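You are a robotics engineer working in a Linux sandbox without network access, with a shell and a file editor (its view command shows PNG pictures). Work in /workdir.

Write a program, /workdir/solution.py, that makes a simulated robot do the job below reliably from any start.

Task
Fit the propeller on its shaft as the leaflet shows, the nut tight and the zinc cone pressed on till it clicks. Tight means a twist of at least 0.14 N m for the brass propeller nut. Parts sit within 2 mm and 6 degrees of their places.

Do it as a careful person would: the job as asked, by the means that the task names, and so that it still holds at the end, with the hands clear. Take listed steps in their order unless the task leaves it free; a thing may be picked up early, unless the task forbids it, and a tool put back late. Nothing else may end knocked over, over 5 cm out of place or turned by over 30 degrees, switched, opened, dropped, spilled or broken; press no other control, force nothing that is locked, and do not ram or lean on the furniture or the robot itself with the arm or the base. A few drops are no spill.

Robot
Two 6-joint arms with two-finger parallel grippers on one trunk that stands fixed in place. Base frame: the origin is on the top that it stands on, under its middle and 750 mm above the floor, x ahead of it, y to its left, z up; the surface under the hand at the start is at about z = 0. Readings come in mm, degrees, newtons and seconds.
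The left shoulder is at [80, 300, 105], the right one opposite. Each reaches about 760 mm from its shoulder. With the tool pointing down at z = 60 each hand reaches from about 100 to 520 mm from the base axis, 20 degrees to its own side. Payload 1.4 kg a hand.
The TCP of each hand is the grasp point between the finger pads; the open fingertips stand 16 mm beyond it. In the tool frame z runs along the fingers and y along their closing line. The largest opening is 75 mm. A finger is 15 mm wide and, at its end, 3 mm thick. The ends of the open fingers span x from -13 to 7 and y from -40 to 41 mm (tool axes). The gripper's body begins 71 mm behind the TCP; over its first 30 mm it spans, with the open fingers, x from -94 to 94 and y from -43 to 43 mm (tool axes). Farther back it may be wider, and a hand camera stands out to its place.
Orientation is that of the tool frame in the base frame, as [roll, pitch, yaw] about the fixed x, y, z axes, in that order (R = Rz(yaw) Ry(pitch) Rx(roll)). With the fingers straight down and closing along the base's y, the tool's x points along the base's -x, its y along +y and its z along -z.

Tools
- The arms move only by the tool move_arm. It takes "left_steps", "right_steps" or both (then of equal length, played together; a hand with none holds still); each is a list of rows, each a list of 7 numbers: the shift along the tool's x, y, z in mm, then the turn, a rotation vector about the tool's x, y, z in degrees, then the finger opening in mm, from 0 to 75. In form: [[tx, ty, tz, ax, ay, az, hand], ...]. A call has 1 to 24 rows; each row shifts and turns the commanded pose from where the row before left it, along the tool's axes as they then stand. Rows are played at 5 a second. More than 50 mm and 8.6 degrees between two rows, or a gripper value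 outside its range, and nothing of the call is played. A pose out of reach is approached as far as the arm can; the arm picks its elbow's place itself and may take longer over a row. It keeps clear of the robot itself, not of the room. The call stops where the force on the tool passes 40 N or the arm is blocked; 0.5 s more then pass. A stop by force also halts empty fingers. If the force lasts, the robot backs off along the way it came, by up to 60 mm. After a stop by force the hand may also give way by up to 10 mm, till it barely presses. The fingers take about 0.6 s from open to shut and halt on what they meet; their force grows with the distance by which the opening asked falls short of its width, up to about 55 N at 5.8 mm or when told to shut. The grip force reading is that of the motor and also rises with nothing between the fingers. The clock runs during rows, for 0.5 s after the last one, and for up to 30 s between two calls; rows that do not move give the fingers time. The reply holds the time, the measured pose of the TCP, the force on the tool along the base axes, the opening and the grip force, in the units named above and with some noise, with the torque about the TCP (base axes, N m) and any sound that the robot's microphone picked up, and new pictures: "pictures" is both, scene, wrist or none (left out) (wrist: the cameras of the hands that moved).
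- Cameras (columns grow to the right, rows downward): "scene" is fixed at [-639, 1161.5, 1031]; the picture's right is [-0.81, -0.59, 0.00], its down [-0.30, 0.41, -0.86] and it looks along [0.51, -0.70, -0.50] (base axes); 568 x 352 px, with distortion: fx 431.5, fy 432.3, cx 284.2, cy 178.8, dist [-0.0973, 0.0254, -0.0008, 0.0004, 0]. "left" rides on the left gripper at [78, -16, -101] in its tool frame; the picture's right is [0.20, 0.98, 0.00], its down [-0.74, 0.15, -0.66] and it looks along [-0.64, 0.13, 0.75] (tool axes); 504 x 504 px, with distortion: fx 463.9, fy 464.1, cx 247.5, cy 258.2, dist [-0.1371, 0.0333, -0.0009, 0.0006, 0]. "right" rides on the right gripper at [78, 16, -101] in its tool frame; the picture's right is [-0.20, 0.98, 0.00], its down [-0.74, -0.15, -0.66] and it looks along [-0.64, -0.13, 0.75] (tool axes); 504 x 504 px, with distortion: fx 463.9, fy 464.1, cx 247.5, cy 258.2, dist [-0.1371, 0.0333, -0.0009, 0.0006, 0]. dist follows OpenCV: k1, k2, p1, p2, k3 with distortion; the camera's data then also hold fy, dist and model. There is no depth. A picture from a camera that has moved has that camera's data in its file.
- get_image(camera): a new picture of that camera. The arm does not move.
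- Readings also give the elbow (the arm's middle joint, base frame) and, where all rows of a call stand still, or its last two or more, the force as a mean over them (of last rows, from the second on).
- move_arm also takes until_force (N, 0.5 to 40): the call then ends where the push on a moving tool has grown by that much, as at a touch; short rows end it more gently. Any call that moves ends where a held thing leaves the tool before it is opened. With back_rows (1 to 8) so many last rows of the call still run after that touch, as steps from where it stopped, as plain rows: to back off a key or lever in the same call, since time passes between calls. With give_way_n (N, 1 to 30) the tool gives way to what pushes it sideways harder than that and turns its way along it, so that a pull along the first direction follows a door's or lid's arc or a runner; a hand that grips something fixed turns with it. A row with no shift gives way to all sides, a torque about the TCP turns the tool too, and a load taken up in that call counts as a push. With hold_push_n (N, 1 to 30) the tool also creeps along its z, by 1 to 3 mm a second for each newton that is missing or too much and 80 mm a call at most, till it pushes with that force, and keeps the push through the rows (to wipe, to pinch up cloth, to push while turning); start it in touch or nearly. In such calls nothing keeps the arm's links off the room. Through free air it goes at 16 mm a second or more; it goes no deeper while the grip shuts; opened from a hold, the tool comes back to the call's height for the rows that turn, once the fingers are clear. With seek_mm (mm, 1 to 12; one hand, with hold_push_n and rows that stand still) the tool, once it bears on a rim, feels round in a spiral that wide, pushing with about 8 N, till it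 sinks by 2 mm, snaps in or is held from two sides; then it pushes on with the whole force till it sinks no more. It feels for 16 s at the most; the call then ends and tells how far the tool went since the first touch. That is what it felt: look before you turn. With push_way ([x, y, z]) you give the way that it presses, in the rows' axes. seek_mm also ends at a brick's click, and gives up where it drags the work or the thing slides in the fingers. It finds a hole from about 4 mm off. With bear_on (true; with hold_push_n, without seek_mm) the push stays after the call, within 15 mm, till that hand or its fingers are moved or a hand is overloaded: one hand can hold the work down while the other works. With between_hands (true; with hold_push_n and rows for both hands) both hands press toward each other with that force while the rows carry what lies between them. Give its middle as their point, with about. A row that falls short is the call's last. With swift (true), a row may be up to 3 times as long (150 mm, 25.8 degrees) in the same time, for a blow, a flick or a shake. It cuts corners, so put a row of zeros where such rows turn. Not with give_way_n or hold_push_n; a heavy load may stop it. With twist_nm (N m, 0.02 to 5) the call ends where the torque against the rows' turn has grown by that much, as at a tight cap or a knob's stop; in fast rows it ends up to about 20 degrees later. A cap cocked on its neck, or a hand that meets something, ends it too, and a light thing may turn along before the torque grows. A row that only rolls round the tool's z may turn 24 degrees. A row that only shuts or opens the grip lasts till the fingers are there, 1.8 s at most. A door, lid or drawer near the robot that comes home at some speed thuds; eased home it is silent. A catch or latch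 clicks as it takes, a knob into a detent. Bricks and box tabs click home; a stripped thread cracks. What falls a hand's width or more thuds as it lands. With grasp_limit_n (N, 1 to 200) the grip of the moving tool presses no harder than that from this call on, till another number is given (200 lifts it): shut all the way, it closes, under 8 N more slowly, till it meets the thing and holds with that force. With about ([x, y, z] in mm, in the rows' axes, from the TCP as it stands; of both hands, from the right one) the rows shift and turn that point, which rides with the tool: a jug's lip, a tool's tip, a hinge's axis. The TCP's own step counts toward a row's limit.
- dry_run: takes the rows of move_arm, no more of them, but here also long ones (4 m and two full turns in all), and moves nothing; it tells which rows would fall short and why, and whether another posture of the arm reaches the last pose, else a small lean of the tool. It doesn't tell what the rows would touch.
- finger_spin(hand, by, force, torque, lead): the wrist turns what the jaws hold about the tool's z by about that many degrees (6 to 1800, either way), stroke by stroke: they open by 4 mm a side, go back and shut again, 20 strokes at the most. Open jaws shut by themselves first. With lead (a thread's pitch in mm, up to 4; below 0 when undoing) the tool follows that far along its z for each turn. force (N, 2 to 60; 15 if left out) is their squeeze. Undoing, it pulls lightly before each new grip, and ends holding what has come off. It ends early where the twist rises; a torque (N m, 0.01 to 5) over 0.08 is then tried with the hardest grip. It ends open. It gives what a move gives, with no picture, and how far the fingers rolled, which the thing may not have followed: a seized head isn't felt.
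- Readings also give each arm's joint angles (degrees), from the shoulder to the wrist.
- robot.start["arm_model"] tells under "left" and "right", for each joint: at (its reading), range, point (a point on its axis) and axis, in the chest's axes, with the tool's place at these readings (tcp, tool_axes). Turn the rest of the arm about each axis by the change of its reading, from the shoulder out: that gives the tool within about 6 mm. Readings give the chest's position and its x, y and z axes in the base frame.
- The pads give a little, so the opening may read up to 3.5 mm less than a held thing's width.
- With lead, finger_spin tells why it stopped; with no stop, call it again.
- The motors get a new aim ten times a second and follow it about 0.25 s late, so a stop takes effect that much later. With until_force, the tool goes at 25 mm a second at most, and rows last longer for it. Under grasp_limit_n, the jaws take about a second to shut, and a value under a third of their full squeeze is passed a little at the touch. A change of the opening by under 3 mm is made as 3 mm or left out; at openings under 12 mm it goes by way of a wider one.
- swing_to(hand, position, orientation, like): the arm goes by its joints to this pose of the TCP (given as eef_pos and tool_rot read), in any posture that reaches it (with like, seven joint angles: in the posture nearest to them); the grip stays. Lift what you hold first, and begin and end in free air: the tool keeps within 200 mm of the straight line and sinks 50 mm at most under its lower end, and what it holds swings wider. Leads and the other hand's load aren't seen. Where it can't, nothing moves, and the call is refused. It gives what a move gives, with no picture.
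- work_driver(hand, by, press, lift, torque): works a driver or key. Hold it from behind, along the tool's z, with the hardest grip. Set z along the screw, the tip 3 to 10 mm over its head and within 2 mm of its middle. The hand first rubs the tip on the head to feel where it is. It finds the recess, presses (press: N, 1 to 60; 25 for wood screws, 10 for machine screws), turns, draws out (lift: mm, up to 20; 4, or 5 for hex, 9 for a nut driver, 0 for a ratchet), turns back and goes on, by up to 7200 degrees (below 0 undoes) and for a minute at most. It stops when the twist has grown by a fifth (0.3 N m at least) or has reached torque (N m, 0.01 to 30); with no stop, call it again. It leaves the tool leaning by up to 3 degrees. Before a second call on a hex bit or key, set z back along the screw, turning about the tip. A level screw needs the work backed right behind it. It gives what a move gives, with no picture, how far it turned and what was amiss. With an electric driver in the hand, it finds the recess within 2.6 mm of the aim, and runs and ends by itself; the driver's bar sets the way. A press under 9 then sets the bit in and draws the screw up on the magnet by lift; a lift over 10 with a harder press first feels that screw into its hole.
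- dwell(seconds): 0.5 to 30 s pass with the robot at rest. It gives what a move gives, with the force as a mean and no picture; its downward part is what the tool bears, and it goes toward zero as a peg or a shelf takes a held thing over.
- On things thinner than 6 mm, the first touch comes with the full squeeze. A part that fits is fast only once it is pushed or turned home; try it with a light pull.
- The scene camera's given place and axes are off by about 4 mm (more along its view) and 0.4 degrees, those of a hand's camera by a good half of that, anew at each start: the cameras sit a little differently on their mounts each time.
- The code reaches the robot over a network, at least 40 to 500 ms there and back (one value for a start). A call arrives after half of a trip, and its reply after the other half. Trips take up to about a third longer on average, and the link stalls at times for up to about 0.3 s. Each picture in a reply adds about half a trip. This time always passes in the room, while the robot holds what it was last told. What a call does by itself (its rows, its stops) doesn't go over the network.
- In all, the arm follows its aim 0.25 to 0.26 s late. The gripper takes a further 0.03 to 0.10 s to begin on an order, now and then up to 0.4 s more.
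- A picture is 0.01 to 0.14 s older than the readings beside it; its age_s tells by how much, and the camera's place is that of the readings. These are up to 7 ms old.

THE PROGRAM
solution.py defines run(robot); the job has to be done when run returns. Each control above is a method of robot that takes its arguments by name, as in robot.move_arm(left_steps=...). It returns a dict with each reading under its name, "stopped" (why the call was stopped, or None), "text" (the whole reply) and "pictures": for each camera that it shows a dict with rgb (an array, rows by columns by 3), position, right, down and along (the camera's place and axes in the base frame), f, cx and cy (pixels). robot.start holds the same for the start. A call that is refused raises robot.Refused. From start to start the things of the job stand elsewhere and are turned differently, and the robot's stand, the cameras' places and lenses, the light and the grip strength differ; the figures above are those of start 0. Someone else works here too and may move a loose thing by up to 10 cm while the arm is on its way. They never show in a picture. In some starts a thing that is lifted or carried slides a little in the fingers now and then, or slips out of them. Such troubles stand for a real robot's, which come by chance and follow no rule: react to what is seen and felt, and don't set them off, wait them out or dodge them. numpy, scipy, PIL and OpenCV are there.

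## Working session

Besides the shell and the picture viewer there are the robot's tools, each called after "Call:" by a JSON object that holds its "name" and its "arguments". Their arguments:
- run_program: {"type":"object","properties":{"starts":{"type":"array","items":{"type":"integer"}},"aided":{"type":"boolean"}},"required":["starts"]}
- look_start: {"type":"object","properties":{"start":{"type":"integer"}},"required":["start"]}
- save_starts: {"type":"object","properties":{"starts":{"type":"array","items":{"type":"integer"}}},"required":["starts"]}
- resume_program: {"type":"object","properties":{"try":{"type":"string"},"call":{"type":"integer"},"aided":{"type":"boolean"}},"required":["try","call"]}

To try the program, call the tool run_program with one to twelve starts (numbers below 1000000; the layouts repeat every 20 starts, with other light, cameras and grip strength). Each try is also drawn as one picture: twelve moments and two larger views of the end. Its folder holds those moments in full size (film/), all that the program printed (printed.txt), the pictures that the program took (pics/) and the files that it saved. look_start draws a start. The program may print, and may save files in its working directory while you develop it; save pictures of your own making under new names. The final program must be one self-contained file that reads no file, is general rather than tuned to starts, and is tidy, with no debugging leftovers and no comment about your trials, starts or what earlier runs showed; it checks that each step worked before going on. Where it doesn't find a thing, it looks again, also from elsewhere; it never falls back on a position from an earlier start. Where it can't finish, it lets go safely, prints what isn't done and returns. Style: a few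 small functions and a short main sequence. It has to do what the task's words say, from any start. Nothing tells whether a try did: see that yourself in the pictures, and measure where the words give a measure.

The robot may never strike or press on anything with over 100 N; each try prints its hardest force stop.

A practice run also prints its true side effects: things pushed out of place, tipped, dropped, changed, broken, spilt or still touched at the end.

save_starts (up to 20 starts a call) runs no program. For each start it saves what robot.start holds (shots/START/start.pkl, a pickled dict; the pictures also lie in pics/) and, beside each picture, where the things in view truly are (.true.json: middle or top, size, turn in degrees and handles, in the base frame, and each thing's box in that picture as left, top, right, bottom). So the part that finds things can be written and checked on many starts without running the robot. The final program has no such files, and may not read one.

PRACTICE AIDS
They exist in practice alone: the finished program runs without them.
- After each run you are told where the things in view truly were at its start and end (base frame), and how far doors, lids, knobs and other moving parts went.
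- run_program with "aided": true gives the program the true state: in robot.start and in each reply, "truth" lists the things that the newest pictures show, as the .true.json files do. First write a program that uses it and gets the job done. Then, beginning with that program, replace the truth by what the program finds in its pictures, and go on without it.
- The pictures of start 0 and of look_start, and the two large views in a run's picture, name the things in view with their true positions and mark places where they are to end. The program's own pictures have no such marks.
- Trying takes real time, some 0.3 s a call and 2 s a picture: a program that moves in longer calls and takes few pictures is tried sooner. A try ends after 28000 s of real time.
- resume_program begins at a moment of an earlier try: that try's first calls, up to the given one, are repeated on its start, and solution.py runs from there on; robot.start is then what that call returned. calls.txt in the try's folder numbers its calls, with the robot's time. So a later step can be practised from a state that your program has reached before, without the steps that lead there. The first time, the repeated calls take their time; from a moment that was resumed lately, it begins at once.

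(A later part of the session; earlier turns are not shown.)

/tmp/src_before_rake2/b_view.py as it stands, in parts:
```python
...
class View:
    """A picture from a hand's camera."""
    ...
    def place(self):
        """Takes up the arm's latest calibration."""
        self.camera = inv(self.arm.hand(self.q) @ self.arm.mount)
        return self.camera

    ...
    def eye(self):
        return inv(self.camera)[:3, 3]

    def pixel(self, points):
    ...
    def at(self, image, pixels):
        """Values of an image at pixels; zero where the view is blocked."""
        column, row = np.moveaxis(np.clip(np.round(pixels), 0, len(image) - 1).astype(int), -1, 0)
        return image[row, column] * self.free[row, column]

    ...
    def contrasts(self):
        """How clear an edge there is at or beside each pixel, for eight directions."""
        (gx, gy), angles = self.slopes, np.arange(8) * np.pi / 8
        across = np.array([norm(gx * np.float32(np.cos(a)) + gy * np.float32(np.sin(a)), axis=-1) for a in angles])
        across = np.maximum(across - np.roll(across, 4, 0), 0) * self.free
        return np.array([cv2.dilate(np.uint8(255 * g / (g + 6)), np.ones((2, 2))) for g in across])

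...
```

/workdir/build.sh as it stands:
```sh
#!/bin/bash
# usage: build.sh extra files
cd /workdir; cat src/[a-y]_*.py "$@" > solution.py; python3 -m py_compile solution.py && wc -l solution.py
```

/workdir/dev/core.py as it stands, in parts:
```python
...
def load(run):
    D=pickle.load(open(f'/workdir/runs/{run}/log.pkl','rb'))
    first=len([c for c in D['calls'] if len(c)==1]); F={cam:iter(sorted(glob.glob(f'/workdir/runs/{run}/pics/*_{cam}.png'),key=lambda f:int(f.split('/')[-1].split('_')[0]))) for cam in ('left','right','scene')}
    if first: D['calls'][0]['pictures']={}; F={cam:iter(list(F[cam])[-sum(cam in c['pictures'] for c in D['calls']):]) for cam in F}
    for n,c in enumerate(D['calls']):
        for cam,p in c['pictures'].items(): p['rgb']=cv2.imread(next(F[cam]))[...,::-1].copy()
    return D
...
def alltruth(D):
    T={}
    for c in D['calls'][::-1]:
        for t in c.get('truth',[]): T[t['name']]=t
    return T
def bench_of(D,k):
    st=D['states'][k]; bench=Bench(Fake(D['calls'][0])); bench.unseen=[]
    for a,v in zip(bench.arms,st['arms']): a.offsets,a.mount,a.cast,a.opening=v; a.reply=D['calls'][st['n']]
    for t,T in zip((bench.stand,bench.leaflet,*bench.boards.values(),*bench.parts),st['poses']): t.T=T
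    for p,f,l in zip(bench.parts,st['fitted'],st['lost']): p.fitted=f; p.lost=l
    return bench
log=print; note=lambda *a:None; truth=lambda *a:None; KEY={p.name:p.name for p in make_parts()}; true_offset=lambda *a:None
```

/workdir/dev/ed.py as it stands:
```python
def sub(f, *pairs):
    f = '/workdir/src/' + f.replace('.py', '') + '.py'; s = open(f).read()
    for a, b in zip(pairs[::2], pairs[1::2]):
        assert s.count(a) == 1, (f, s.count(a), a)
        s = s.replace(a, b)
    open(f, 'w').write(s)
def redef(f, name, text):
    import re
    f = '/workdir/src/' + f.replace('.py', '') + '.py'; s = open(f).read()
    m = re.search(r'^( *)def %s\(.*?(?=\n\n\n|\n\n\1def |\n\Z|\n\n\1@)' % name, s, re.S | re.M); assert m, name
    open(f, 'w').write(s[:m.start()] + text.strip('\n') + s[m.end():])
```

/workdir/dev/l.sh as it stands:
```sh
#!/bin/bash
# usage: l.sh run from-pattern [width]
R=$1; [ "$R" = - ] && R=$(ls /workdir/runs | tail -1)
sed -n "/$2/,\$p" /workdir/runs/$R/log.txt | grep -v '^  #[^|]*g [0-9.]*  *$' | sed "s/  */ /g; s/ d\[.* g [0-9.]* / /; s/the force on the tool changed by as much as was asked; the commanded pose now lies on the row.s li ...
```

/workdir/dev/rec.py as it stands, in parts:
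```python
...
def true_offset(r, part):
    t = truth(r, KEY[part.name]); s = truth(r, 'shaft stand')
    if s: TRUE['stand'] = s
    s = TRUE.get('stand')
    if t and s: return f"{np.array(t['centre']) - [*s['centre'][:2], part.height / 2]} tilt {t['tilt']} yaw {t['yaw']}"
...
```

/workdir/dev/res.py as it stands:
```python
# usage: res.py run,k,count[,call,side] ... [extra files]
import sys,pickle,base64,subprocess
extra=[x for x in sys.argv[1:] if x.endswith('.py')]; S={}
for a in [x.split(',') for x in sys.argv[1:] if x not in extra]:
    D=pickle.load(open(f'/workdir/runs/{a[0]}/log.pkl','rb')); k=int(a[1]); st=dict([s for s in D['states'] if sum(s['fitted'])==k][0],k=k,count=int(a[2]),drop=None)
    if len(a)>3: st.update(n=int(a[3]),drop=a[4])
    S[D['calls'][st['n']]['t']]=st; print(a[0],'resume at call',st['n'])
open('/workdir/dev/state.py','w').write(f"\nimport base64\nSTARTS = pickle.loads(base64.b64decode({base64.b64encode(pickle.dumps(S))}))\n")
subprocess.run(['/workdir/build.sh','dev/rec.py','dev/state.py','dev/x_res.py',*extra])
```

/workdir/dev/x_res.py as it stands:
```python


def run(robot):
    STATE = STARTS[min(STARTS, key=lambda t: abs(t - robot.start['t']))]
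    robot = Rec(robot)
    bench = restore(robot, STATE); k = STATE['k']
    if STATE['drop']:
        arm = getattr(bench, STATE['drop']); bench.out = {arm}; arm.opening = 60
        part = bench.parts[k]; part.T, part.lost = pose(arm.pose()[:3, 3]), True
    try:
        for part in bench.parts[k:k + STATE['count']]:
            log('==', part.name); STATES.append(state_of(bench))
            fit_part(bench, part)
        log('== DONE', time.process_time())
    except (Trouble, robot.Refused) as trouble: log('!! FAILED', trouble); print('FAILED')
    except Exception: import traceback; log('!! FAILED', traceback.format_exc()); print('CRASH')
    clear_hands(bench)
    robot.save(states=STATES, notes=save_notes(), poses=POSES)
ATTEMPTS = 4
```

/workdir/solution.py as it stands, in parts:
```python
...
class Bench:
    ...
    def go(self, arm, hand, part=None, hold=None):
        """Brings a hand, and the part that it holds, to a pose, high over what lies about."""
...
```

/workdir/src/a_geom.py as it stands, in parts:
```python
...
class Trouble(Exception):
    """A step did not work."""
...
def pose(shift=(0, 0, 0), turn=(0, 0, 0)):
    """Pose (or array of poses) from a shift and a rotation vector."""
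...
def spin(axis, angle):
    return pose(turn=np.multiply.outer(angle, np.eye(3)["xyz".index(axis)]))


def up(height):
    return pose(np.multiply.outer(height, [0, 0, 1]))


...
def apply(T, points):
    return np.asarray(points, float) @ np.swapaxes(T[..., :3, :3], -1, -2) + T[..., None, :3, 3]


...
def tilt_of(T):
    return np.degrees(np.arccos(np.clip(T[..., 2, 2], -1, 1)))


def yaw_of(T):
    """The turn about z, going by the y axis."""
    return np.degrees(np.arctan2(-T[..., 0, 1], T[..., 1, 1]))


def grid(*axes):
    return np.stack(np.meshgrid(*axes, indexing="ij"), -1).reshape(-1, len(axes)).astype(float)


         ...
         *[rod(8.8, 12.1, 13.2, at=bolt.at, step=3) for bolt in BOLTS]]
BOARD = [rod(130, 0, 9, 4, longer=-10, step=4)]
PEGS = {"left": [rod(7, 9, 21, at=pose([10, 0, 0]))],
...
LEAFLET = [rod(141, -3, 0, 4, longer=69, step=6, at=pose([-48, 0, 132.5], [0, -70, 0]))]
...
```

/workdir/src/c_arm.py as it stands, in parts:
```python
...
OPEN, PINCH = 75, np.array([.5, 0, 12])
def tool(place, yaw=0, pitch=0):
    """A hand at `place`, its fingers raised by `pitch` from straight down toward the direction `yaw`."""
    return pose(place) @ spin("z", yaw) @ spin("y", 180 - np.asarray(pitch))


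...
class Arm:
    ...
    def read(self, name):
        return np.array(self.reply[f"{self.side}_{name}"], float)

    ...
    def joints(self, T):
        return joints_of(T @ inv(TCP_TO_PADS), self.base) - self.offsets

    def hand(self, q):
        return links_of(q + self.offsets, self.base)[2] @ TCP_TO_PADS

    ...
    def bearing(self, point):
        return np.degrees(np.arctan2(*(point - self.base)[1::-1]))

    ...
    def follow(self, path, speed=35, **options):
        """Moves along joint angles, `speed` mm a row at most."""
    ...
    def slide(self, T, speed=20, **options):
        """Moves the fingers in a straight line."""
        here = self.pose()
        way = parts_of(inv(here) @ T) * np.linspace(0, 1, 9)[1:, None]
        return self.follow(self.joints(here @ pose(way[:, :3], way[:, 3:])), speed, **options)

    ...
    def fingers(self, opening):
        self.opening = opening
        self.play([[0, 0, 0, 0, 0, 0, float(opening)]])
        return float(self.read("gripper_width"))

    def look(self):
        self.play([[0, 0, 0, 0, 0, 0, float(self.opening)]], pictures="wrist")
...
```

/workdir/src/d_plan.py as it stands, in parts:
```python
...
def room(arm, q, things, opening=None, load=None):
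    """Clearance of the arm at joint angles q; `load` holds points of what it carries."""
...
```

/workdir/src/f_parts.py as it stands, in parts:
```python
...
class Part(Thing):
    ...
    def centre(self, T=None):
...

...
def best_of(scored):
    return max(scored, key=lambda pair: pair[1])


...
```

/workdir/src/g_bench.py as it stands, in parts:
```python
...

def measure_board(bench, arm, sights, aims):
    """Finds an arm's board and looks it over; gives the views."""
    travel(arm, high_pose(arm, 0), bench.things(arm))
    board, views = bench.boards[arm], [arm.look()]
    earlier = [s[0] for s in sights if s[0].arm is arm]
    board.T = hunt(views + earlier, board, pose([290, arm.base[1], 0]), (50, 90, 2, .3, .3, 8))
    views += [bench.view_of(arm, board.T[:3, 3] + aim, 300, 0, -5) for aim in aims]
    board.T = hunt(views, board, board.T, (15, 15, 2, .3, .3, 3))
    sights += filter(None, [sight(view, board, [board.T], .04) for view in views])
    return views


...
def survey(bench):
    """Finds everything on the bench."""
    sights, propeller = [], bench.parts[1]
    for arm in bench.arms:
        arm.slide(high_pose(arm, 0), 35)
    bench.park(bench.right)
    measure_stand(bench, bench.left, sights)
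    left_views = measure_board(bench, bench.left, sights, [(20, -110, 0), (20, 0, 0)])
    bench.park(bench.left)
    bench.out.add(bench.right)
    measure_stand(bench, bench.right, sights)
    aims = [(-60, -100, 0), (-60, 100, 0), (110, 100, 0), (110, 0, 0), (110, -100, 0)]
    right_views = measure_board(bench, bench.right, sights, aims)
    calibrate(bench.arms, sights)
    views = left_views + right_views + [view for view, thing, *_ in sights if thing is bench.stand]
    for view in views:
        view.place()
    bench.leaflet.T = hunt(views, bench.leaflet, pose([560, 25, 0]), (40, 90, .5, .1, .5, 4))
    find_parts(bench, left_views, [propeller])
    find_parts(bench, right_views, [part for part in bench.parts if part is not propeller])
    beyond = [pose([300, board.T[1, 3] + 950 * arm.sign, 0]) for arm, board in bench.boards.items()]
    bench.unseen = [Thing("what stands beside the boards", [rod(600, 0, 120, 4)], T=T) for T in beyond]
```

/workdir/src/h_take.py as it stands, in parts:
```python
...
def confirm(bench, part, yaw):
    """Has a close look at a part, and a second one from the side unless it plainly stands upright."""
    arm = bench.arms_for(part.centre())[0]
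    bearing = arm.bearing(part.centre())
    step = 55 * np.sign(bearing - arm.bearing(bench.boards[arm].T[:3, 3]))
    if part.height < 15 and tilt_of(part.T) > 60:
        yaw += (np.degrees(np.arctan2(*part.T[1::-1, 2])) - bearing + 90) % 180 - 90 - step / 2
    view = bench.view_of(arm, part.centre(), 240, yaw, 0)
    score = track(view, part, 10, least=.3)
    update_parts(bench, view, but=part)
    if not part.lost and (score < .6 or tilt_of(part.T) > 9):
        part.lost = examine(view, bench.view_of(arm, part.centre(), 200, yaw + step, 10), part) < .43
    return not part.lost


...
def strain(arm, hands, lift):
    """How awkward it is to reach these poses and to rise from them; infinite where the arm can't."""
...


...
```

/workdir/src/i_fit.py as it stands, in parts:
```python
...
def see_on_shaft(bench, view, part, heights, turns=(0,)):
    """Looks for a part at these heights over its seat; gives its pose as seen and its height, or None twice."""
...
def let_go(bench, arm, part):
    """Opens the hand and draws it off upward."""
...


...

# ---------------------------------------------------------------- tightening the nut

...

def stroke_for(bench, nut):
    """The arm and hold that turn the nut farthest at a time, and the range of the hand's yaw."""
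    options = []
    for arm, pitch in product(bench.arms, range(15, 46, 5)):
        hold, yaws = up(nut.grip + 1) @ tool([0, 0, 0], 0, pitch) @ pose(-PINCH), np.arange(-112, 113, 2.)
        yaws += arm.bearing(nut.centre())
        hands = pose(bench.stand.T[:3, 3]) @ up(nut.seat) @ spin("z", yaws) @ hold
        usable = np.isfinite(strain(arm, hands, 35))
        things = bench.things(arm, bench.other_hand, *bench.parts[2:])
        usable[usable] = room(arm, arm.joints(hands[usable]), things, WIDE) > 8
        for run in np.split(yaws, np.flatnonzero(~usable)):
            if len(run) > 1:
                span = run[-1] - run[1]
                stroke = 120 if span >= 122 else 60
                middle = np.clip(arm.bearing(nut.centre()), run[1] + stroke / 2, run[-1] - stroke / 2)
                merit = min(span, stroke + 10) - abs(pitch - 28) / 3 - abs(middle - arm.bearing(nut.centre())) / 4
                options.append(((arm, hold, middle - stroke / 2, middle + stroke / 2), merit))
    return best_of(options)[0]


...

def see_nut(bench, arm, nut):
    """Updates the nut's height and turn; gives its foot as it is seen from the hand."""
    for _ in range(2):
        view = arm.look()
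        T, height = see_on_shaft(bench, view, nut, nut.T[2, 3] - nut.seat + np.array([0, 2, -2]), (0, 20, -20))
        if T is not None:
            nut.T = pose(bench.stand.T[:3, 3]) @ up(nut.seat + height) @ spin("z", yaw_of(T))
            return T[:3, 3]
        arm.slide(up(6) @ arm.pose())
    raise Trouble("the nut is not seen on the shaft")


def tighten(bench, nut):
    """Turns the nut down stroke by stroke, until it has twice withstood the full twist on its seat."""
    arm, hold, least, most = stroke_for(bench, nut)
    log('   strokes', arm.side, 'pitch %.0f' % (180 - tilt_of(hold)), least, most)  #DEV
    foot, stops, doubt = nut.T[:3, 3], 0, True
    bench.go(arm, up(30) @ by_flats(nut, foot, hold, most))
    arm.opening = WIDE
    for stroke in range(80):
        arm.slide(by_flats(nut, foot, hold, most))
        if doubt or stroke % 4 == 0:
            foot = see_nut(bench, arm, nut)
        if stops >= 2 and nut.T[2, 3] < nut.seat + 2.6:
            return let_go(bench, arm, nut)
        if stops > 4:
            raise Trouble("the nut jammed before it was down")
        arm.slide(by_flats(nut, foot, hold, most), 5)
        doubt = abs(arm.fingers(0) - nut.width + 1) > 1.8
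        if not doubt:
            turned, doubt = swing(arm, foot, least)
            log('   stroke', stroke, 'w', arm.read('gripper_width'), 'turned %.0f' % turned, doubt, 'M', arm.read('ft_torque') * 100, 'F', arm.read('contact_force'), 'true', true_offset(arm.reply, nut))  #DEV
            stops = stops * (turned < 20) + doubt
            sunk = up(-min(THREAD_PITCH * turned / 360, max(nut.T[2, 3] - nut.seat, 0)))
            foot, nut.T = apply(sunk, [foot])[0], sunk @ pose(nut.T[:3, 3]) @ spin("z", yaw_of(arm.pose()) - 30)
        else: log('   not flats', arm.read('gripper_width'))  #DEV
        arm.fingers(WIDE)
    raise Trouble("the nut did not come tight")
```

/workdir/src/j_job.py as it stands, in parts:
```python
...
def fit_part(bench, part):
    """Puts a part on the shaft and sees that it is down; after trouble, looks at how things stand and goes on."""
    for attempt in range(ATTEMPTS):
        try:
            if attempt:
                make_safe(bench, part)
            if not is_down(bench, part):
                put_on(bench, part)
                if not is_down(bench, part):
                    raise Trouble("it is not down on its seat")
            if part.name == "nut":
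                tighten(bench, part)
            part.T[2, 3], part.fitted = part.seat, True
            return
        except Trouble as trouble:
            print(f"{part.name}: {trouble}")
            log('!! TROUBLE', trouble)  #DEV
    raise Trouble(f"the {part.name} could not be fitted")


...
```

View /workdir/runs/046_start130/film.png

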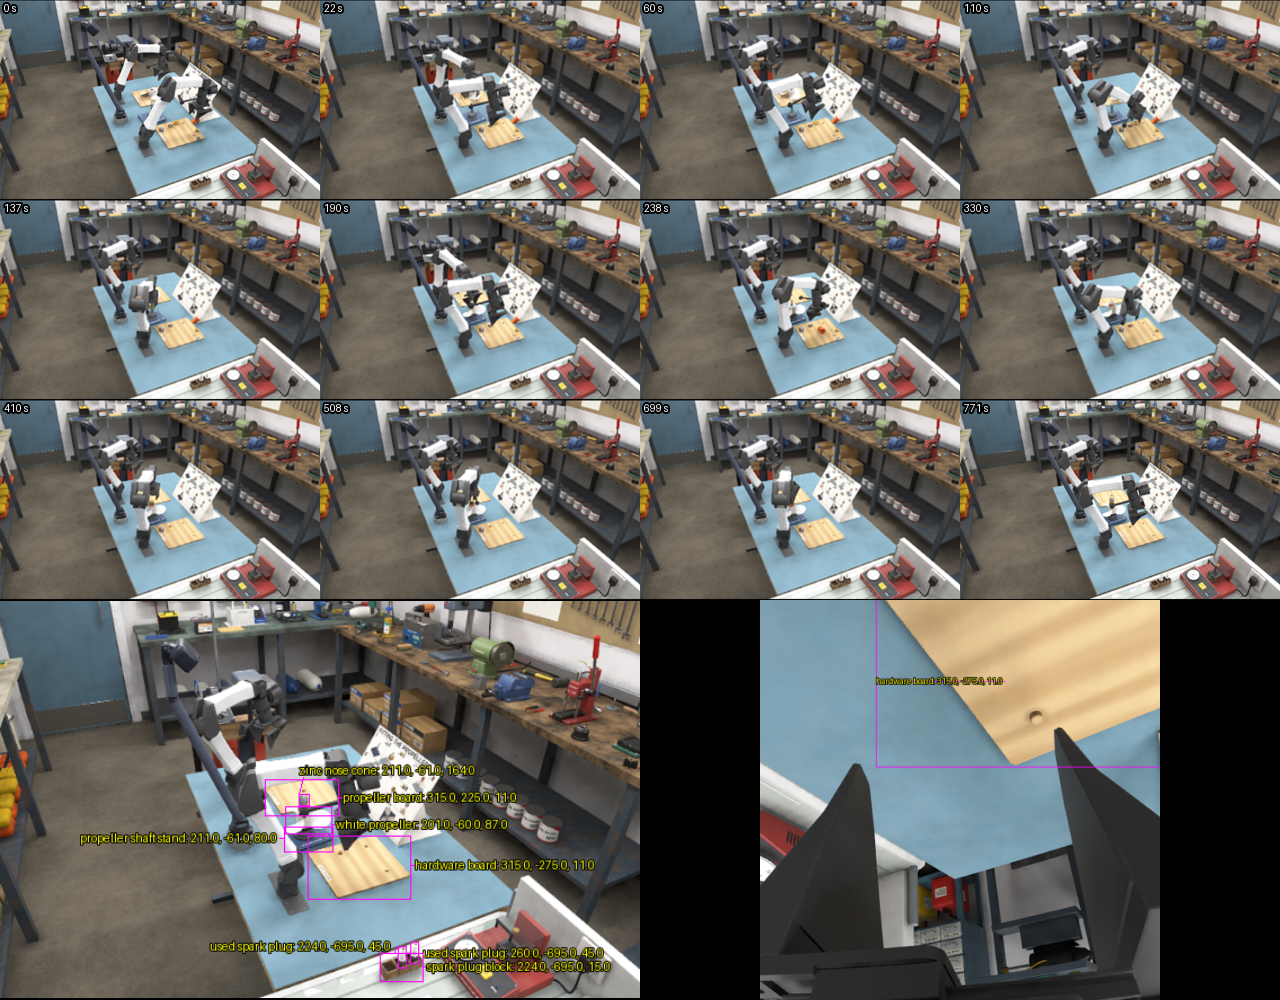

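```bash
cd /workdir; cp solution.py /workdir/dev/good_046.py; grep -n 'log(\|note(\|truth\|DEV' solution.py; tail -25 runs/046_start130/calls.txt | cut -c1-220; ls runs/046_start130/film; cat runs/046_*/printed.txt
```

```text
201:# Colours as log(red / green) and log(blue / green).
208:    logs = np.log(cv2.GaussianBlur(rgb, (0, 0), 1).astype(np.float32) + 6)
637:    cost = np.abs(yaws - yaw) / 30 + np.abs(pitches - pitch) / 12 + 6 * np.abs(np.log(scale)) + 2 * (sight > 0)
473 738.7 s move_arm
474 739.4 s move_arm
475 740.5 s move_arm
476 741.3 s move_arm
477 742.7 s move_arm
478 743.7 s move_arm
479 745.2 s move_arm
480 746.0 s move_arm
481 748.4 s move_arm
482 749.3 s move_arm
483 750.0 s move_arm
484 751.1 s move_arm
485 751.9 s move_arm
486 752.9 s move_arm
487 754.3 s move_arm
488 755.6 s move_arm
489 757.0 s move_arm
490 758.3 s move_arm
491 761.3 s move_arm
492 763.6 s move_arm
493 764.6 s move_arm
494 765.8 s move_arm
495 767.0 s move_arm
496 767.7 s move_arm
497 771.0 s move_arm
00_0s.png
01_22s.png
02_60s.png
03_110s.png
04_137s.png
05_190s.png
06_238s.png
07_330s.png
08_410s.png
09_508s.png
10_699s.png
11_771s.png
```

```bash
cd /workdir; ls pics; ls runs/002_start1/pics runs/003_start0/pics runs/004_start0/pics | tr '\n' ' ' | cut -c1-900
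```

```text
m.png
m1.png
m2.png
scenes0.png
scenes1.png
runs/002_start1/pics: 000_left.json 000_left.png 000_right.json 000_right.png 000_scene.json 000_scene.png  runs/003_start0/pics: 000_left.json 000_left.png 000_right.json 000_right.png 000_scene.json 000_scene.png 002_right.json 002_right.png 003_right.json 003_right.png 004_right.json 004_right.png 006_right.json 006_right.png 007_right.json 007_right.png 009_left.json 009_left.png 011_left.json 011_left.png 012_left.json 012_left.png 013_left.json 013_left.png 013_scene.json 013_scene.png  runs/004_start0/pics: 000_left.json 000_left.png 000_right.json 000_right.png 000_scene.json 000_scene.png 002_right.json 002_right.png 003_right.json 003_right.png 005_right.json 005_right.png 006_right.json 006_right.png 007_right.json 007_right.png 010_left.json 010_left.png 011_left.json 011_left.png 012_left.json 012_left.png 014_left.json 014_left.png 
```

```bash
cd /workdir; cat > dev/leaf.py <<'EOF'
exec(open('/workdir/dev/core.py').read())
ims=[]
for run in sys.argv[1:]:
    D=load(run); b=bench_of(D,0); arms={a.side:a for a in b.arms}
    P=apply(b.leaflet.T@LEAFLET[0].at,grid(np.arange(141,-141,-.6),np.arange(210,-210,-.6),[0])); shape=(470,700)
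    best=np.zeros(len(P)); out=np.zeros((len(P),3),np.uint8)
    for n,c in enumerate(D['calls']):
        for cam,p in c['pictures'].items():
            if cam=='scene': continue
            arms[cam].reply=c; v=View(p,arms[cam]); u=v.pixel(P); pc=apply(v.camera,P)
            ok=v.at(v.free,u)*(pc[:,2]>50)*(np.hypot(pc[:,0],pc[:,1])<.8*pc[:,2])
            d=v.eye()-P; nrm=(b.leaflet.T@LEAFLET[0].at)[:3,2]; q=ok*np.abs(d@nrm)/norm(d,axis=1)**3*(ok.mean()+.05)
            m=q>best; best[m]=q[m]; out[m]=cv2.remap(v.rgb,u.reshape(*shape,2).astype(np.float32),None,cv2.INTER_CUBIC).reshape(-1,3)[m]
    ims.append(out.reshape(*shape,3))
cv2.imwrite('/workdir/pics/m.png',np.vstack([np.hstack(ims[k:k+2]) for k in range(0,len(ims),2)])[...,::-1])
EOF
python3 dev/leaf.py 044_start120 044_start121 045_start126 045_start128
```

```text
(no output)
```

View /workdir/pics/m.png

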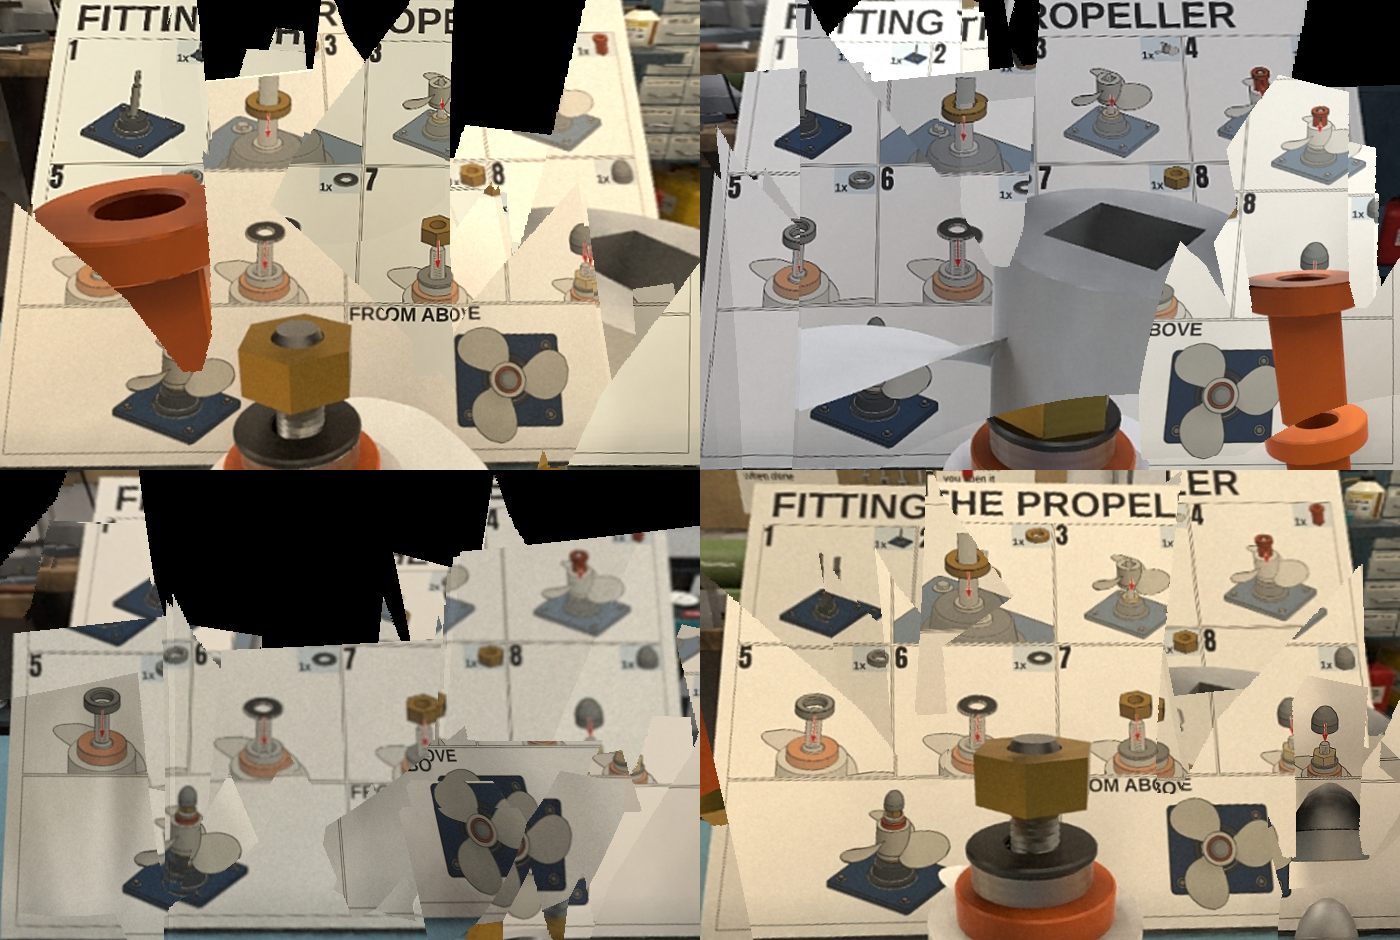

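```bash
cd /workdir; ls start0 start0/pics; python3 -c "
import json,glob
for f in sorted(glob.glob('shots/0/pics/*.true.json'))[:3]:
    d=json.load(open(f)); print(f, type(d), list(d) if isinstance(d,dict) else len(d))
d=json.load(open('shots/0/pics/000_scene.true.json')); d=d.get('things',d) if isinstance(d,dict) else d
for t in d[:12]: print(json.dumps(t)[:420])
"
```

```text
start0:
pics

start0/pics:
000_left.json
000_left.png
000_right.json
000_right.png
000_scene.json
000_scene.png
shots/0/pics/000_left.true.json <class 'dict'> ['time_s', 'things']
shots/0/pics/000_right.true.json <class 'dict'> ['time_s', 'things']
shots/0/pics/000_scene.true.json <class 'dict'> ['time_s', 'things']
{"name": "propeller shaft stand", "centre": [287.0, 51.0, 80.0], "size": [160.0, 140.0, 160.0], "yaw": -179.0, "tilt": 0, "foot_top_z": [0.0, 160.0], "box": [234, 187, 284, 235]}
{"name": "brass thrust washer", "centre": [286.0, -121.0, 14.0], "size": [38.0, 38.0, 9.0], "yaw": 174.0, "tilt": 0, "foot_top_z": [9.0, 18.0], "box": [279, 197, 288, 204]}
{"name": "white propeller", "centre": [269.0, 270.0, 37.0], "size": [170.0, 175.0, 56.0], "yaw": -90.0, "tilt": 0, "foot_top_z": [9.0, 65.0], "box": [196, 228, 241, 262]}
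{"name": "orange drive sleeve", "centre": [300.0, -331.0, 36.0], "size": [40.0, 40.0, 53.0], "yaw": 62.0, "tilt": 0, "foot_top_z": [9.0, 62.0], "box": [304, 169, 312, 182]}
{"name": "steel spacer", "centre": [378.0, -282.0, 13.0], "size": [30.0, 30.0, 8.0], "yaw": -134.0, "tilt": 0, "foot_top_z": [9.0, 17.0]}
{"name": "brass propeller nut", "centre": [161.0, -173.0, 15.0], "size": [29.0, 25.0, 12.0], "yaw": -61.0, "tilt": 0, "foot_top_z": [9.0, 21.0], "box": [312, 201, 318, 207]}
{"name": "zinc nose cone", "centre": [369.0, -353.0, 21.0], "size": [32.0, 32.0, 32.0], "yaw": 72.0, "tilt": 25, "foot_top_z": [-2.0, 44.0], "box": [294, 169, 301, 176]}
{"name": "propeller board", "centre": [266.0, 279.0, 11.0], "size": [240.0, 260.0, 21.0], "yaw": -90.0, "tilt": 0, "foot_top_z": [0.0, 21.0], "box": [177, 223, 252, 284]}
{"name": "hardware board", "centre": [265.0, -221.0, 11.0], "size": [240.0, 260.0, 22.0], "yaw": -90.0, "tilt": 0, "foot_top_z": [0.0, 22.0], "box": [262, 175, 337, 217]}
{"name": "propeller leaflet", "centre": [536.0, 49.0, 133.0], "size": [420.0, 193.0, 265.0], "yaw": -88.0, "tilt": 0, "foot_top_z": [0.0, 265.0], "box": [164, 127, 261, 233]}
{"name": "spark plug block", "centre": [174.0, -645.0, 15.0], "size": [108.0, 36.0, 30.0], "yaw": -180.0, "tilt": 0, "foot_top_z": [0.0, 30.0], "box": [351, 156, 373, 169]}
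```

View /workdir/start0/pics/000_scene.png

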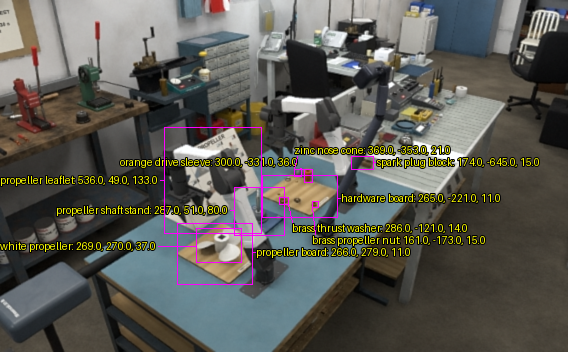

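```bash
cd /workdir; cat > dev/yaws.py <<'EOF'
import glob,pickle,sys,numpy as np
for d in sorted(sum([glob.glob('/workdir/runs/'+a+'*') for a in sys.argv[1:]],[])):
    D=pickle.load(open(d+'/log.pkl','rb')); marks=[s['n'] for s in D['states']]+[len(D['calls'])]
    out=[]; last={}; 
    for n,c in enumerate(D['calls']):
        for t in c.get('truth',[]): last[t['name']]=t
        if n in marks or n==len(D['calls'])-1: out.append(last['white propeller']['yaw'])
    st=D['states']; est=lambda T:np.degrees(np.arctan2(T[1,0],T[0,0]))
    print(d.split('/')[-1],'stand',last['propeller shaft stand']['yaw'],'est %.1f'%est(st[0]['poses'][0]),'prop',out,'est',[None if s['poses'][5] is None else round(est(s['poses'][5])) for s in st[:4]])
EOF
python3 dev/yaws.py 044 045
```

```text
044_start120 stand -179.0 est 2.1 prop [-90.0, -90.0, -161.0, -161.0, -161.0, -161.0, -161.0, -161.0] est [1, 1, -70, -70]
044_start121 stand 7.0 est 9.0 prop [-8.0, -8.0, -42.0, -41.0, -41.0, -41.0, -42.0, -42.0] est [84, 84, 50, 50]
044_start122 stand -112.0 est 66.5 prop [-90.0, -90.0, -129.0, -130.0, -130.0, -130.0, -131.0, -131.0] est [-2, -2, -41, -41]
044_start123 stand 16.0 est -166.7 prop [-90.0, -90.0, -138.0, -137.0, -137.0, -137.0, -138.0, -138.0] est [-3, -3, -49, -49]
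044_start124 stand 95.0 est 92.8 prop [-90.0, -90.0, -128.0, -129.0, -129.0, -129.0, -130.0, -130.0] est [-2, -2, -40, -40]
045_start125 stand -69.0 est 109.7 prop [-90.0, -90.0, -139.0, -139.0, -139.0, -139.0, -139.0, -139.0] est [-2, -2, -51, -51]
045_start126 stand 173.0 est 172.7 prop [-90.0, -90.0, -160.0, -161.0, -161.0, -161.0, -162.0, -162.0] est [0, 0, -70, -70]
045_start127 stand 161.0 est 159.3 prop [-90.0, -90.0, -139.0, -139.0, -139.0, -139.0, -140.0, -140.0] est [-1, -1, -50, -50]
045_start128 stand -10.0 est -10.6 prop [-90.0, -90.0, -129.0, -129.0, -129.0, -129.0, -130.0, -130.0] est [-1, -1, -40, -40]
045_start129 stand -79.0 est 99.8 prop [-91.0, -91.0, -139.0, -138.0, -138.0, -138.0, -139.0, -139.0] est [-2, -2, -50, -50]
```

```bash
cd /workdir; cat > dev/plate.py <<'EOF'
exec(open('/workdir/dev/core.py').read())
ims=[]
for run in sys.argv[1:]:
    D=load(run); b=bench_of(D,0); arms={a.side:a for a in b.arms}; tr=alltruth(D)['propeller shaft stand']['yaw']
    T=b.stand.T@spin('z',180*(np.cos(np.radians(yaw_of(b.stand.T)-tr))<0))
    g=grid(np.arange(90,-90,-.75),np.arange(-90,90,.75),[15])[:,[1,0,2]]; P=apply(T,g); k=0
    for n,c in enumerate(D['calls'][:30]):
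        for cam,p in c['pictures'].items():
            if cam=='scene' or n==0: continue
            arms[cam].reply=c; v=View(p,arms[cam]); u=v.pixel(P)
            if v.at(v.free,u).mean()>.9 and k<6:
                k+=1; ims.append(cv2.remap(v.rgb,u.reshape(240,240,2).astype(np.float32),None,cv2.INTER_CUBIC))
    ims+=[0*ims[0]]*(-len(ims)%6)
cv2.imwrite('/workdir/pics/m.png',np.vstack([np.hstack(ims[k:k+6]) for k in range(0,len(ims),6)])[...,::-1])
EOF
python3 dev/plate.py 044_start120 044_start124 045_start129
```

```text
(no output)
```

View /workdir/pics/m.png

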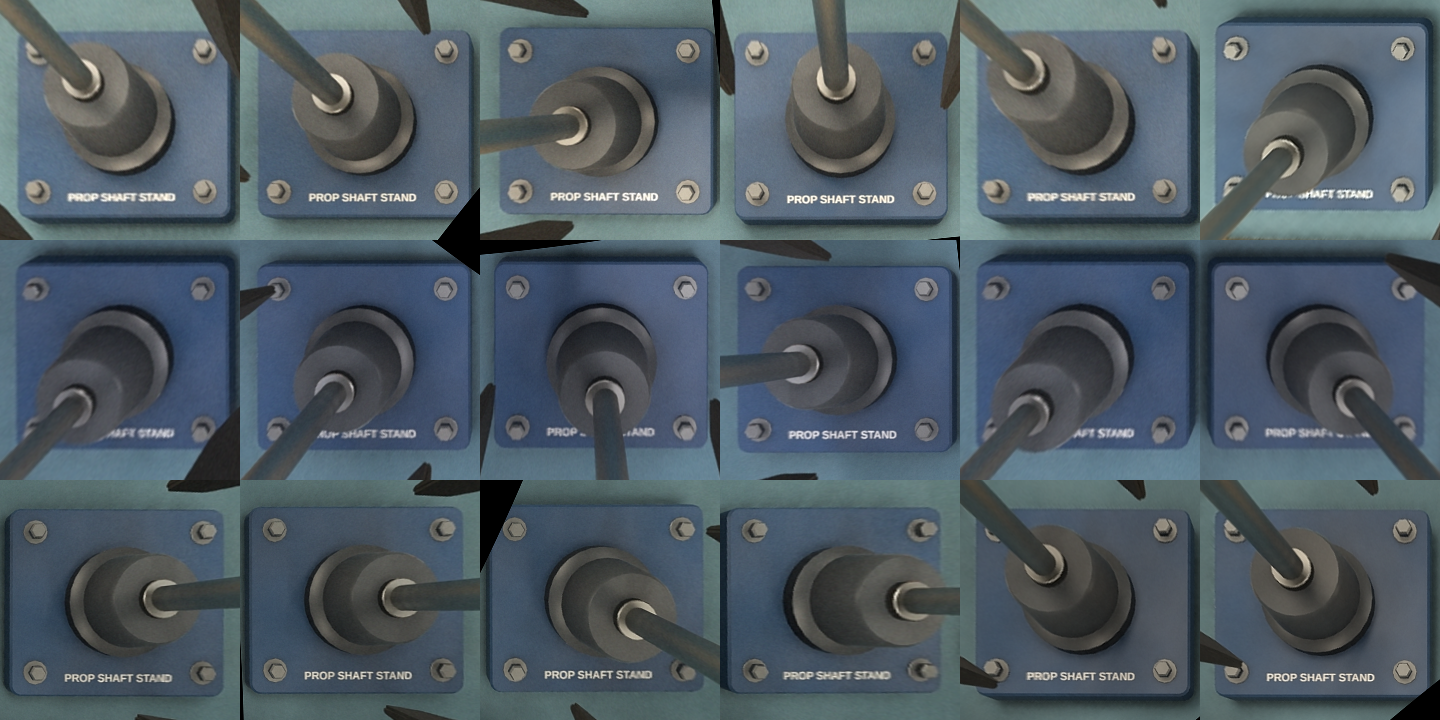

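```bash
cd /workdir; python3 - <<'EOF'
exec(open('/workdir/dev/ed.py').read())
sub('a_geom','''BOARD = [''','''LETTERING = grid(np.arange(-40, 41), np.arange(-60, -53), [14])
BOARD = [''')
sub('g_bench','''def measure_board(''','''def face_stand(stand, views):
    """Settles which side of the stand is its front, the one with the lettering."""
    def lettering(T):
        return sum(np.median(view.at(view.contrasts.max(0), view.pixel(apply(T, LETTERING)))) for view in views)

    stand.T = max(stand.T, stand.T @ spin("z", 180), key=lettering)


def measure_board(''','''    views = left_views + right_views + [view for view, thing, *_ in sights if thing is bench.stand]
    for view in views:
        view.place()
''','''    stand_views = [view for view, thing, *_ in sights if thing is bench.stand]
    views = left_views + right_views + stand_views
    for view in views:
        view.place()
    face_stand(bench.stand, stand_views)
''')
EOF
cat > dev/front.py <<'EOF'
exec(open('/workdir/dev/core.py').read())
for d in sorted(sum([glob.glob('/workdir/runs/'+a+'*') for a in sys.argv[1:]],[])):
    run=d.split('/')[-1]; D=load(run); b=bench_of(D,0); arms={a.side:a for a in b.arms}; tr=alltruth(D)['propeller shaft stand']['yaw']
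    T=b.stand.T@spin('z',180*(np.cos(np.radians(yaw_of(b.stand.T)-tr))<0)); out=[]
    for n,c in enumerate(D['calls'][:D['states'][0]['n']]):
        for cam,p in c['pictures'].items():
            if cam=='scene' or n==0: continue
            arms[cam].reply=c; v=View(p,arms[cam])
            if v.at(v.free,v.pixel(apply(T,b.stand.skin))).mean()>.8:
                out.append([np.median(v.at(v.contrasts.max(0),v.pixel(apply(U,LETTERING)))) for U in (T,T@spin('z',180))])
    out=np.array(out); print(run,len(out),out.mean(0).round(),(out[:,0]-out[:,1]).min())
EOF
python3 dev/front.py 044 045 025 026
```

```text
025_start13 9 [197.  42.] 127.0
025_start16 9 [164.  38.] -44.0
025_start17 9 [210.  36.] 161.0
025_start6 10 [189.  40.] 66.0
025_start8 10 [209.  39.] 148.0
026_start0 10 [204.  32.] 157.0
026_start1 8 [207.  32.] 151.0
026_start11 10 [192.  38.] 119.0
026_start18 10 [183.  37.] 120.0
026_start4 10 [180.  28.] 26.0Traceback (most recent call last):
  File "/workdir/dev/front.py", line 3, in <module>
    run=d.split('/')[-1]; D=load(run); b=bench_of(D,0); arms={a.side:a for a in b.arms}; tr=alltruth(D)['propeller shaft stand']['yaw']
                                         ~~~~~~~~^^^^^
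  File "<string>", line 45, in bench_of
IndexError: list index out of range
```

```bash
cd /workdir; python3 - <<'EOF'
exec(open('/workdir/dev/ed.py').read())
s=open('/workdir/src/i_fit.py').read()
head=s[:s.index('# ---------------------------------------------------------------- tightening the nut')]
tail='''# ---------------------------------------------------------------- turning a part on the shaft

TIGHT, WIDE, BLADES_ON_LEAFLET = .4, 54, 90


def stroke_for(bench, part, opening):
    """The arm and hold that turn a seated part farthest at a time, and the range of the hand's yaw."""
    options = []
    for arm, pitch in product(bench.arms, range(15, 46, 5)):
        hold, yaws = up(part.grip + 1) @ tool([0, 0, 0], 0, pitch) @ pose(-PINCH), np.arange(-112, 113, 2.)
        yaws += arm.bearing(part.centre())
        hands = pose(bench.stand.T[:3, 3]) @ up(part.seat) @ spin("z", yaws) @ hold
        usable = np.isfinite(strain(arm, hands, 35))
        things = bench.things(arm, part, bench.other_hand, *bench.parts[2:])
        usable[usable] = room(arm, arm.joints(hands[usable]), things, opening) > 8
        for run in np.split(yaws, np.flatnonzero(~usable)):
            if len(run) > 1:
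                span = run[-1] - run[1]
                stroke = 120 if span >= 122 else 60
                middle = np.clip(arm.bearing(part.centre()), run[1] + stroke / 2, run[-1] - stroke / 2)
                merit = min(span, stroke + 10) - abs(pitch - 28) / 3 - abs(middle - arm.bearing(part.centre())) / 4
                options.append(((arm, hold, middle - stroke / 2, middle + stroke / 2), merit))
    if not options:
        raise Trouble(f"no hand can turn the {part.name}")
    return best_of(options)[0]


def swing(arm, foot, yaw):
    """Turns the gripped part, bearing on it lightly. Gives the angle, clockwise, and whether the twist ended it."""
    s, start = np.linspace(0, 1, 25)[1:], yaw_of(arm.pose())
    turn = spin("z", wrap(yaw - start) * s)
    free = arm.follow(arm.joints(pose(foot) @ up(-s) @ turn @ pose(-foot) @ arm.pose()), twist_nm=TIGHT)
    return wrap(start - yaw_of(arm.pose())), not free


def see_seated(bench, arm, part):
    """Updates the height and turn of a part on the shaft; gives its foot as it is seen from the hand."""
    for _ in range(2):
        view = arm.look()
        T, height = see_on_shaft(bench, view, part, part.T[2, 3] - part.seat + np.array([0, 2, -2]), (0, 20, -20))
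        if T is not None:
            part.T = pose(bench.stand.T[:3, 3]) @ up(part.seat + height) @ spin("z", yaw_of(T))
            return T[:3, 3]
        arm.slide(up(6) @ arm.pose())
    raise Trouble(f"the {part.name} is not seen on the shaft")


def set_blades(bench, propeller):
    """Turns the propeller by its hub until the blades stand over the plate as on the leaflet."""
    arm, hold, least, most = stroke_for(bench, propeller, OPEN)
    log('   strokes', arm.side, 'pitch %.0f' % (180 - tilt_of(hold)), least, most)  #DEV
    middle, arm.opening = (least + most) / 2, OPEN
    bench.go(arm, up(50) @ pose(propeller.T[:3, 3]) @ spin("z", middle) @ hold)
    for _ in range(8):
        arm.slide(up(12) @ pose(propeller.T[:3, 3]) @ spin("z", middle) @ hold)
        foot = see_seated(bench, arm, propeller)
        lack = wrap(yaw_of(bench.stand.T) + BLADES_ON_LEAFLET - yaw_of(propeller.T))
        log('   blades lack %.1f' % lack, 'true', true_offset(arm.reply, propeller), TRUE['stand']['yaw'])  #DEV
        if abs(lack) < 2:
            break
        turn = np.clip(lack, least - most, most - least)
        for height in (12, 0):
            arm.slide(up(height) @ pose(foot) @ spin("z", middle - turn / 2) @ hold, 12, until_force=12)
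        arm.fingers(0)
        turned, _ = swing(arm, foot, yaw_of(arm.pose()) + turn)
        log('   turned %.0f of %.0f' % (-turned, turn), arm.read('gripper_width'), arm.read('contact_force'))  #DEV
        propeller.T = propeller.T @ spin("z", -turned)
        arm.fingers(OPEN)
        arm.slide(up(12) @ arm.pose())
    let_go(bench, arm, propeller)


def by_flats(nut, foot, hold, most):
    """The hand's pose at the nut's flats, turned back as far as it may be."""
    return pose(foot) @ spin("z", most + 4 - (most + 4 - yaw_of(nut.T) - 30) % 60) @ hold


'''
t=s[s.index('def tighten('):].replace('stroke_for(bench, nut)','stroke_for(bench, nut, WIDE)').replace('see_nut(','see_seated(')
open('/workdir/src/i_fit.py','w').write(head+tail+t)
sub('a_geom','''def grid(''','''def wrap(angle, period=360):
    return (angle + period / 2) % period - period / 2


def grid(''')
sub('h_take',"yaw += (np.degrees(np.arctan2(*part.T[1::-1, 2])) - bearing + 90) % 180 - 90 - step / 2","yaw += wrap(np.degrees(np.arctan2(*part.T[1::-1, 2])) - bearing, 180) - step / 2")
sub('j_job','''            if part.name == "nut":
''','''            if part.name == "propeller":
                set_blades(bench, part)
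            if part.name == "nut":
''')
EOF
cat > /tmp/sf.py <<'EOF'
exec(open('/workdir/dev/core.py').read())
for d in sorted(sum([glob.glob('/workdir/runs/'+a+'*') for a in sys.argv[1:]],[])):
    run=d.split('/')[-1]; D=load(run); b=bench_of(D,2); p=b.parts[1]
    arm,hold,least,most=stroke_for(b,p,OPEN); print(run,arm.side,round(180-tilt_of(hold)),least.round(),most.round(),arm.bearing(p.centre()).round(), arm.joints(pose(p.T[:3,3])@spin('z',[least,most])@hold).round().tolist())
EOF
python3 /tmp/sf.py 044 045
```

```text
044_start120 left 30 -107.0 13.0 -47.0 [[-41.0, 5.0, 100.0, 60.0, 27.0, 62.0], [-56.0, 5.0, 100.0, 60.0, -28.0, -67.0]]
044_start121 left 30 -88.0 32.0 -28.0 [[-22.0, 0.0, 106.0, 62.0, 28.0, 67.0], [-38.0, 0.0, 106.0, 62.0, -27.0, -63.0]]
044_start122 right 15 21.0 141.0 61.0 [[63.0, 6.0, 98.0, 64.0, 8.0, 38.0], [63.0, 9.0, 94.0, 73.0, -16.0, -81.0]]
044_start123 left 30 -107.0 13.0 -47.0 [[-38.0, 14.0, 91.0, 67.0, 29.0, 60.0], [-51.0, 14.0, 91.0, 67.0, -26.0, -67.0]]
044_start124 left 30 -106.0 14.0 -46.0 [[-40.0, 16.0, 87.0, 65.0, 24.0, 66.0], [-52.0, 16.0, 87.0, 65.0, -30.0, -61.0]]
045_start125 left 20 -117.0 3.0 -57.0 [[-54.0, 1.0, 104.0, 68.0, 19.0, 60.0], [-59.0, 1.0, 104.0, 68.0, -16.0, -62.0]]
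045_start126 left 20 -124.0 -4.0 -58.0 [[-56.0, -12.0, 116.0, 71.0, 15.0, 70.0], [-63.0, -14.0, 118.0, 67.0, -21.0, -54.0]]
045_start127 left 30 -102.0 18.0 -42.0 [[-34.0, 4.0, 102.0, 61.0, 28.0, 66.0], [-49.0, 4.0, 102.0, 61.0, -27.0, -63.0]]
045_start128 left 30 -103.0 17.0 -43.0 [[-36.0, 14.0, 91.0, 65.0, 30.0, 65.0], [-50.0, 14.0, 91.0, 65.0, -25.0, -62.0]]
045_start129 right 20 19.0 139.0 63.0 [[66.0, -11.0, 115.0, 61.0, 17.0, 48.0], [61.0, -7.0, 110.0, 71.0, -17.0, -76.0]]
```

```bash
cd /workdir; python3 dev/res.py 044_start122,1,2 045_start126,1,2
```

```text
1671 solution.py
044_start122 resume at call 70
045_start126 resume at call 75
```

Call:
{"name": "resume_program", "arguments": {"try": "044_start122", "call": 70, "aided": true}}

```text
start 122: the program ran to its end; ended at 310 s after 81 calls; force stops 0; side effects: none; picture: runs/047_start122/film.png
truly, at the start (base frame, mm): propeller shaft stand middle [203.0, -18.0, 80.0], turned -112.0 degrees; brass thrust washer middle [284.0, -173.0, 14.0], turned 11.0 degrees; white propeller middle [270.0, 219.0, 37.0], turned -90.0 degrees; orange drive sleeve middle [150.0, -169.0, 36.0], turned 59.0 degrees; steel spacer middle [254.0, -271.0, 13.0], turned 158.0 degrees; dark lock washer middle [232.0, -202.0, 18.0], turned -90.0 degrees; brass propeller nut middle [283.0, -353.0, 15.0], turned -128.0 degrees; zinc nose cone middle [319.0, -278.0, 25.0], turned -48.0 degrees; hardware board middle [262.0, -272.0, 11.0], turned -90.0 degrees; propeller board middle [266.0, 228.0, 11.0], turned -90.0 degrees; propeller leaflet middle [533.0, 62.0, 133.0], turned -92.0 degrees
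truly, at the end (base frame, mm): propeller shaft stand middle [203.0, -18.0, 80.0], turned -112.0 degrees; white propeller middle [211.0, -13.0, 87.0], turned 68.0 degrees; orange drive sleeve middle [202.0, -19.0, 98.0], turned 157.0 degrees; steel spacer middle [254.0, -271.0, 13.0], turned 158.0 degrees; dark lock washer middle [232.0, -202.0, 18.0], turned -90.0 degrees; brass propeller nut middle [283.0, -352.0, 15.0], turned -128.0 degrees; zinc nose cone middle [319.0, -278.0, 25.0], turned -48.0 degrees; hardware board middle [262.0, -272.0, 11.0], turned -90.0 degrees; propeller board middle [265.0, 228.0, 11.0], turned -90.0 degrees; used spark plug middle [210.0, -695.0, 45.0], turned -180.0 degrees; used spark plug middle [174.0, -695.0, 45.0], turned -180.0 degrees; spark plug block middle [174.0, -695.0, 15.0], turned -180.0 degrees
```

```bash
cd /workdir; dev/l.sh - 'strokes' 190 | sed '/== sleeve/q'
```

```text
 strokes right pitch 15 21.03552975523702 141.035529755237
 shaft [ 0.6 -2.1 0.9] score 0.23
 on shaft propeller [-1.2 0.1 -1. -0.2 0.2 0.6] score 0.71 true [-11. -2. 59.] tilt 0 yaw -130.0
 blades lack -162.6 true [-11. -2. 59.] tilt 0 yaw -130.0 -112.0
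 turned -119 of -120 53.0 [-0.2 -3.2 0.8]
 shaft [ 0.3 -2.4 0.8] score 0.23
 on shaft propeller [ 0.3 -0.7 -1.3 -0.1 -0.2 0.5] score 0.72 true [ 2. 10. 59.] tilt 0 yaw 111.0
 blades lack -43.9 true [ 2. 10. 59.] tilt 0 yaw 111.0 -112.0
 turned -43 of -44 52.8 [ 0.4 -0.6 1.7]
 shaft [-0.6 -1.9 0.7] score 0.21
 on shaft propeller [ 0.5 2.5 -0.5 0.2 -0.2 0.1] score 0.68 true [ 8. 5. 59.] tilt 0 yaw 68.0
 blades lack -0.7 true [ 8. 5. 59.] tilt 0 yaw 68.0 -112.0
== sleeve
```

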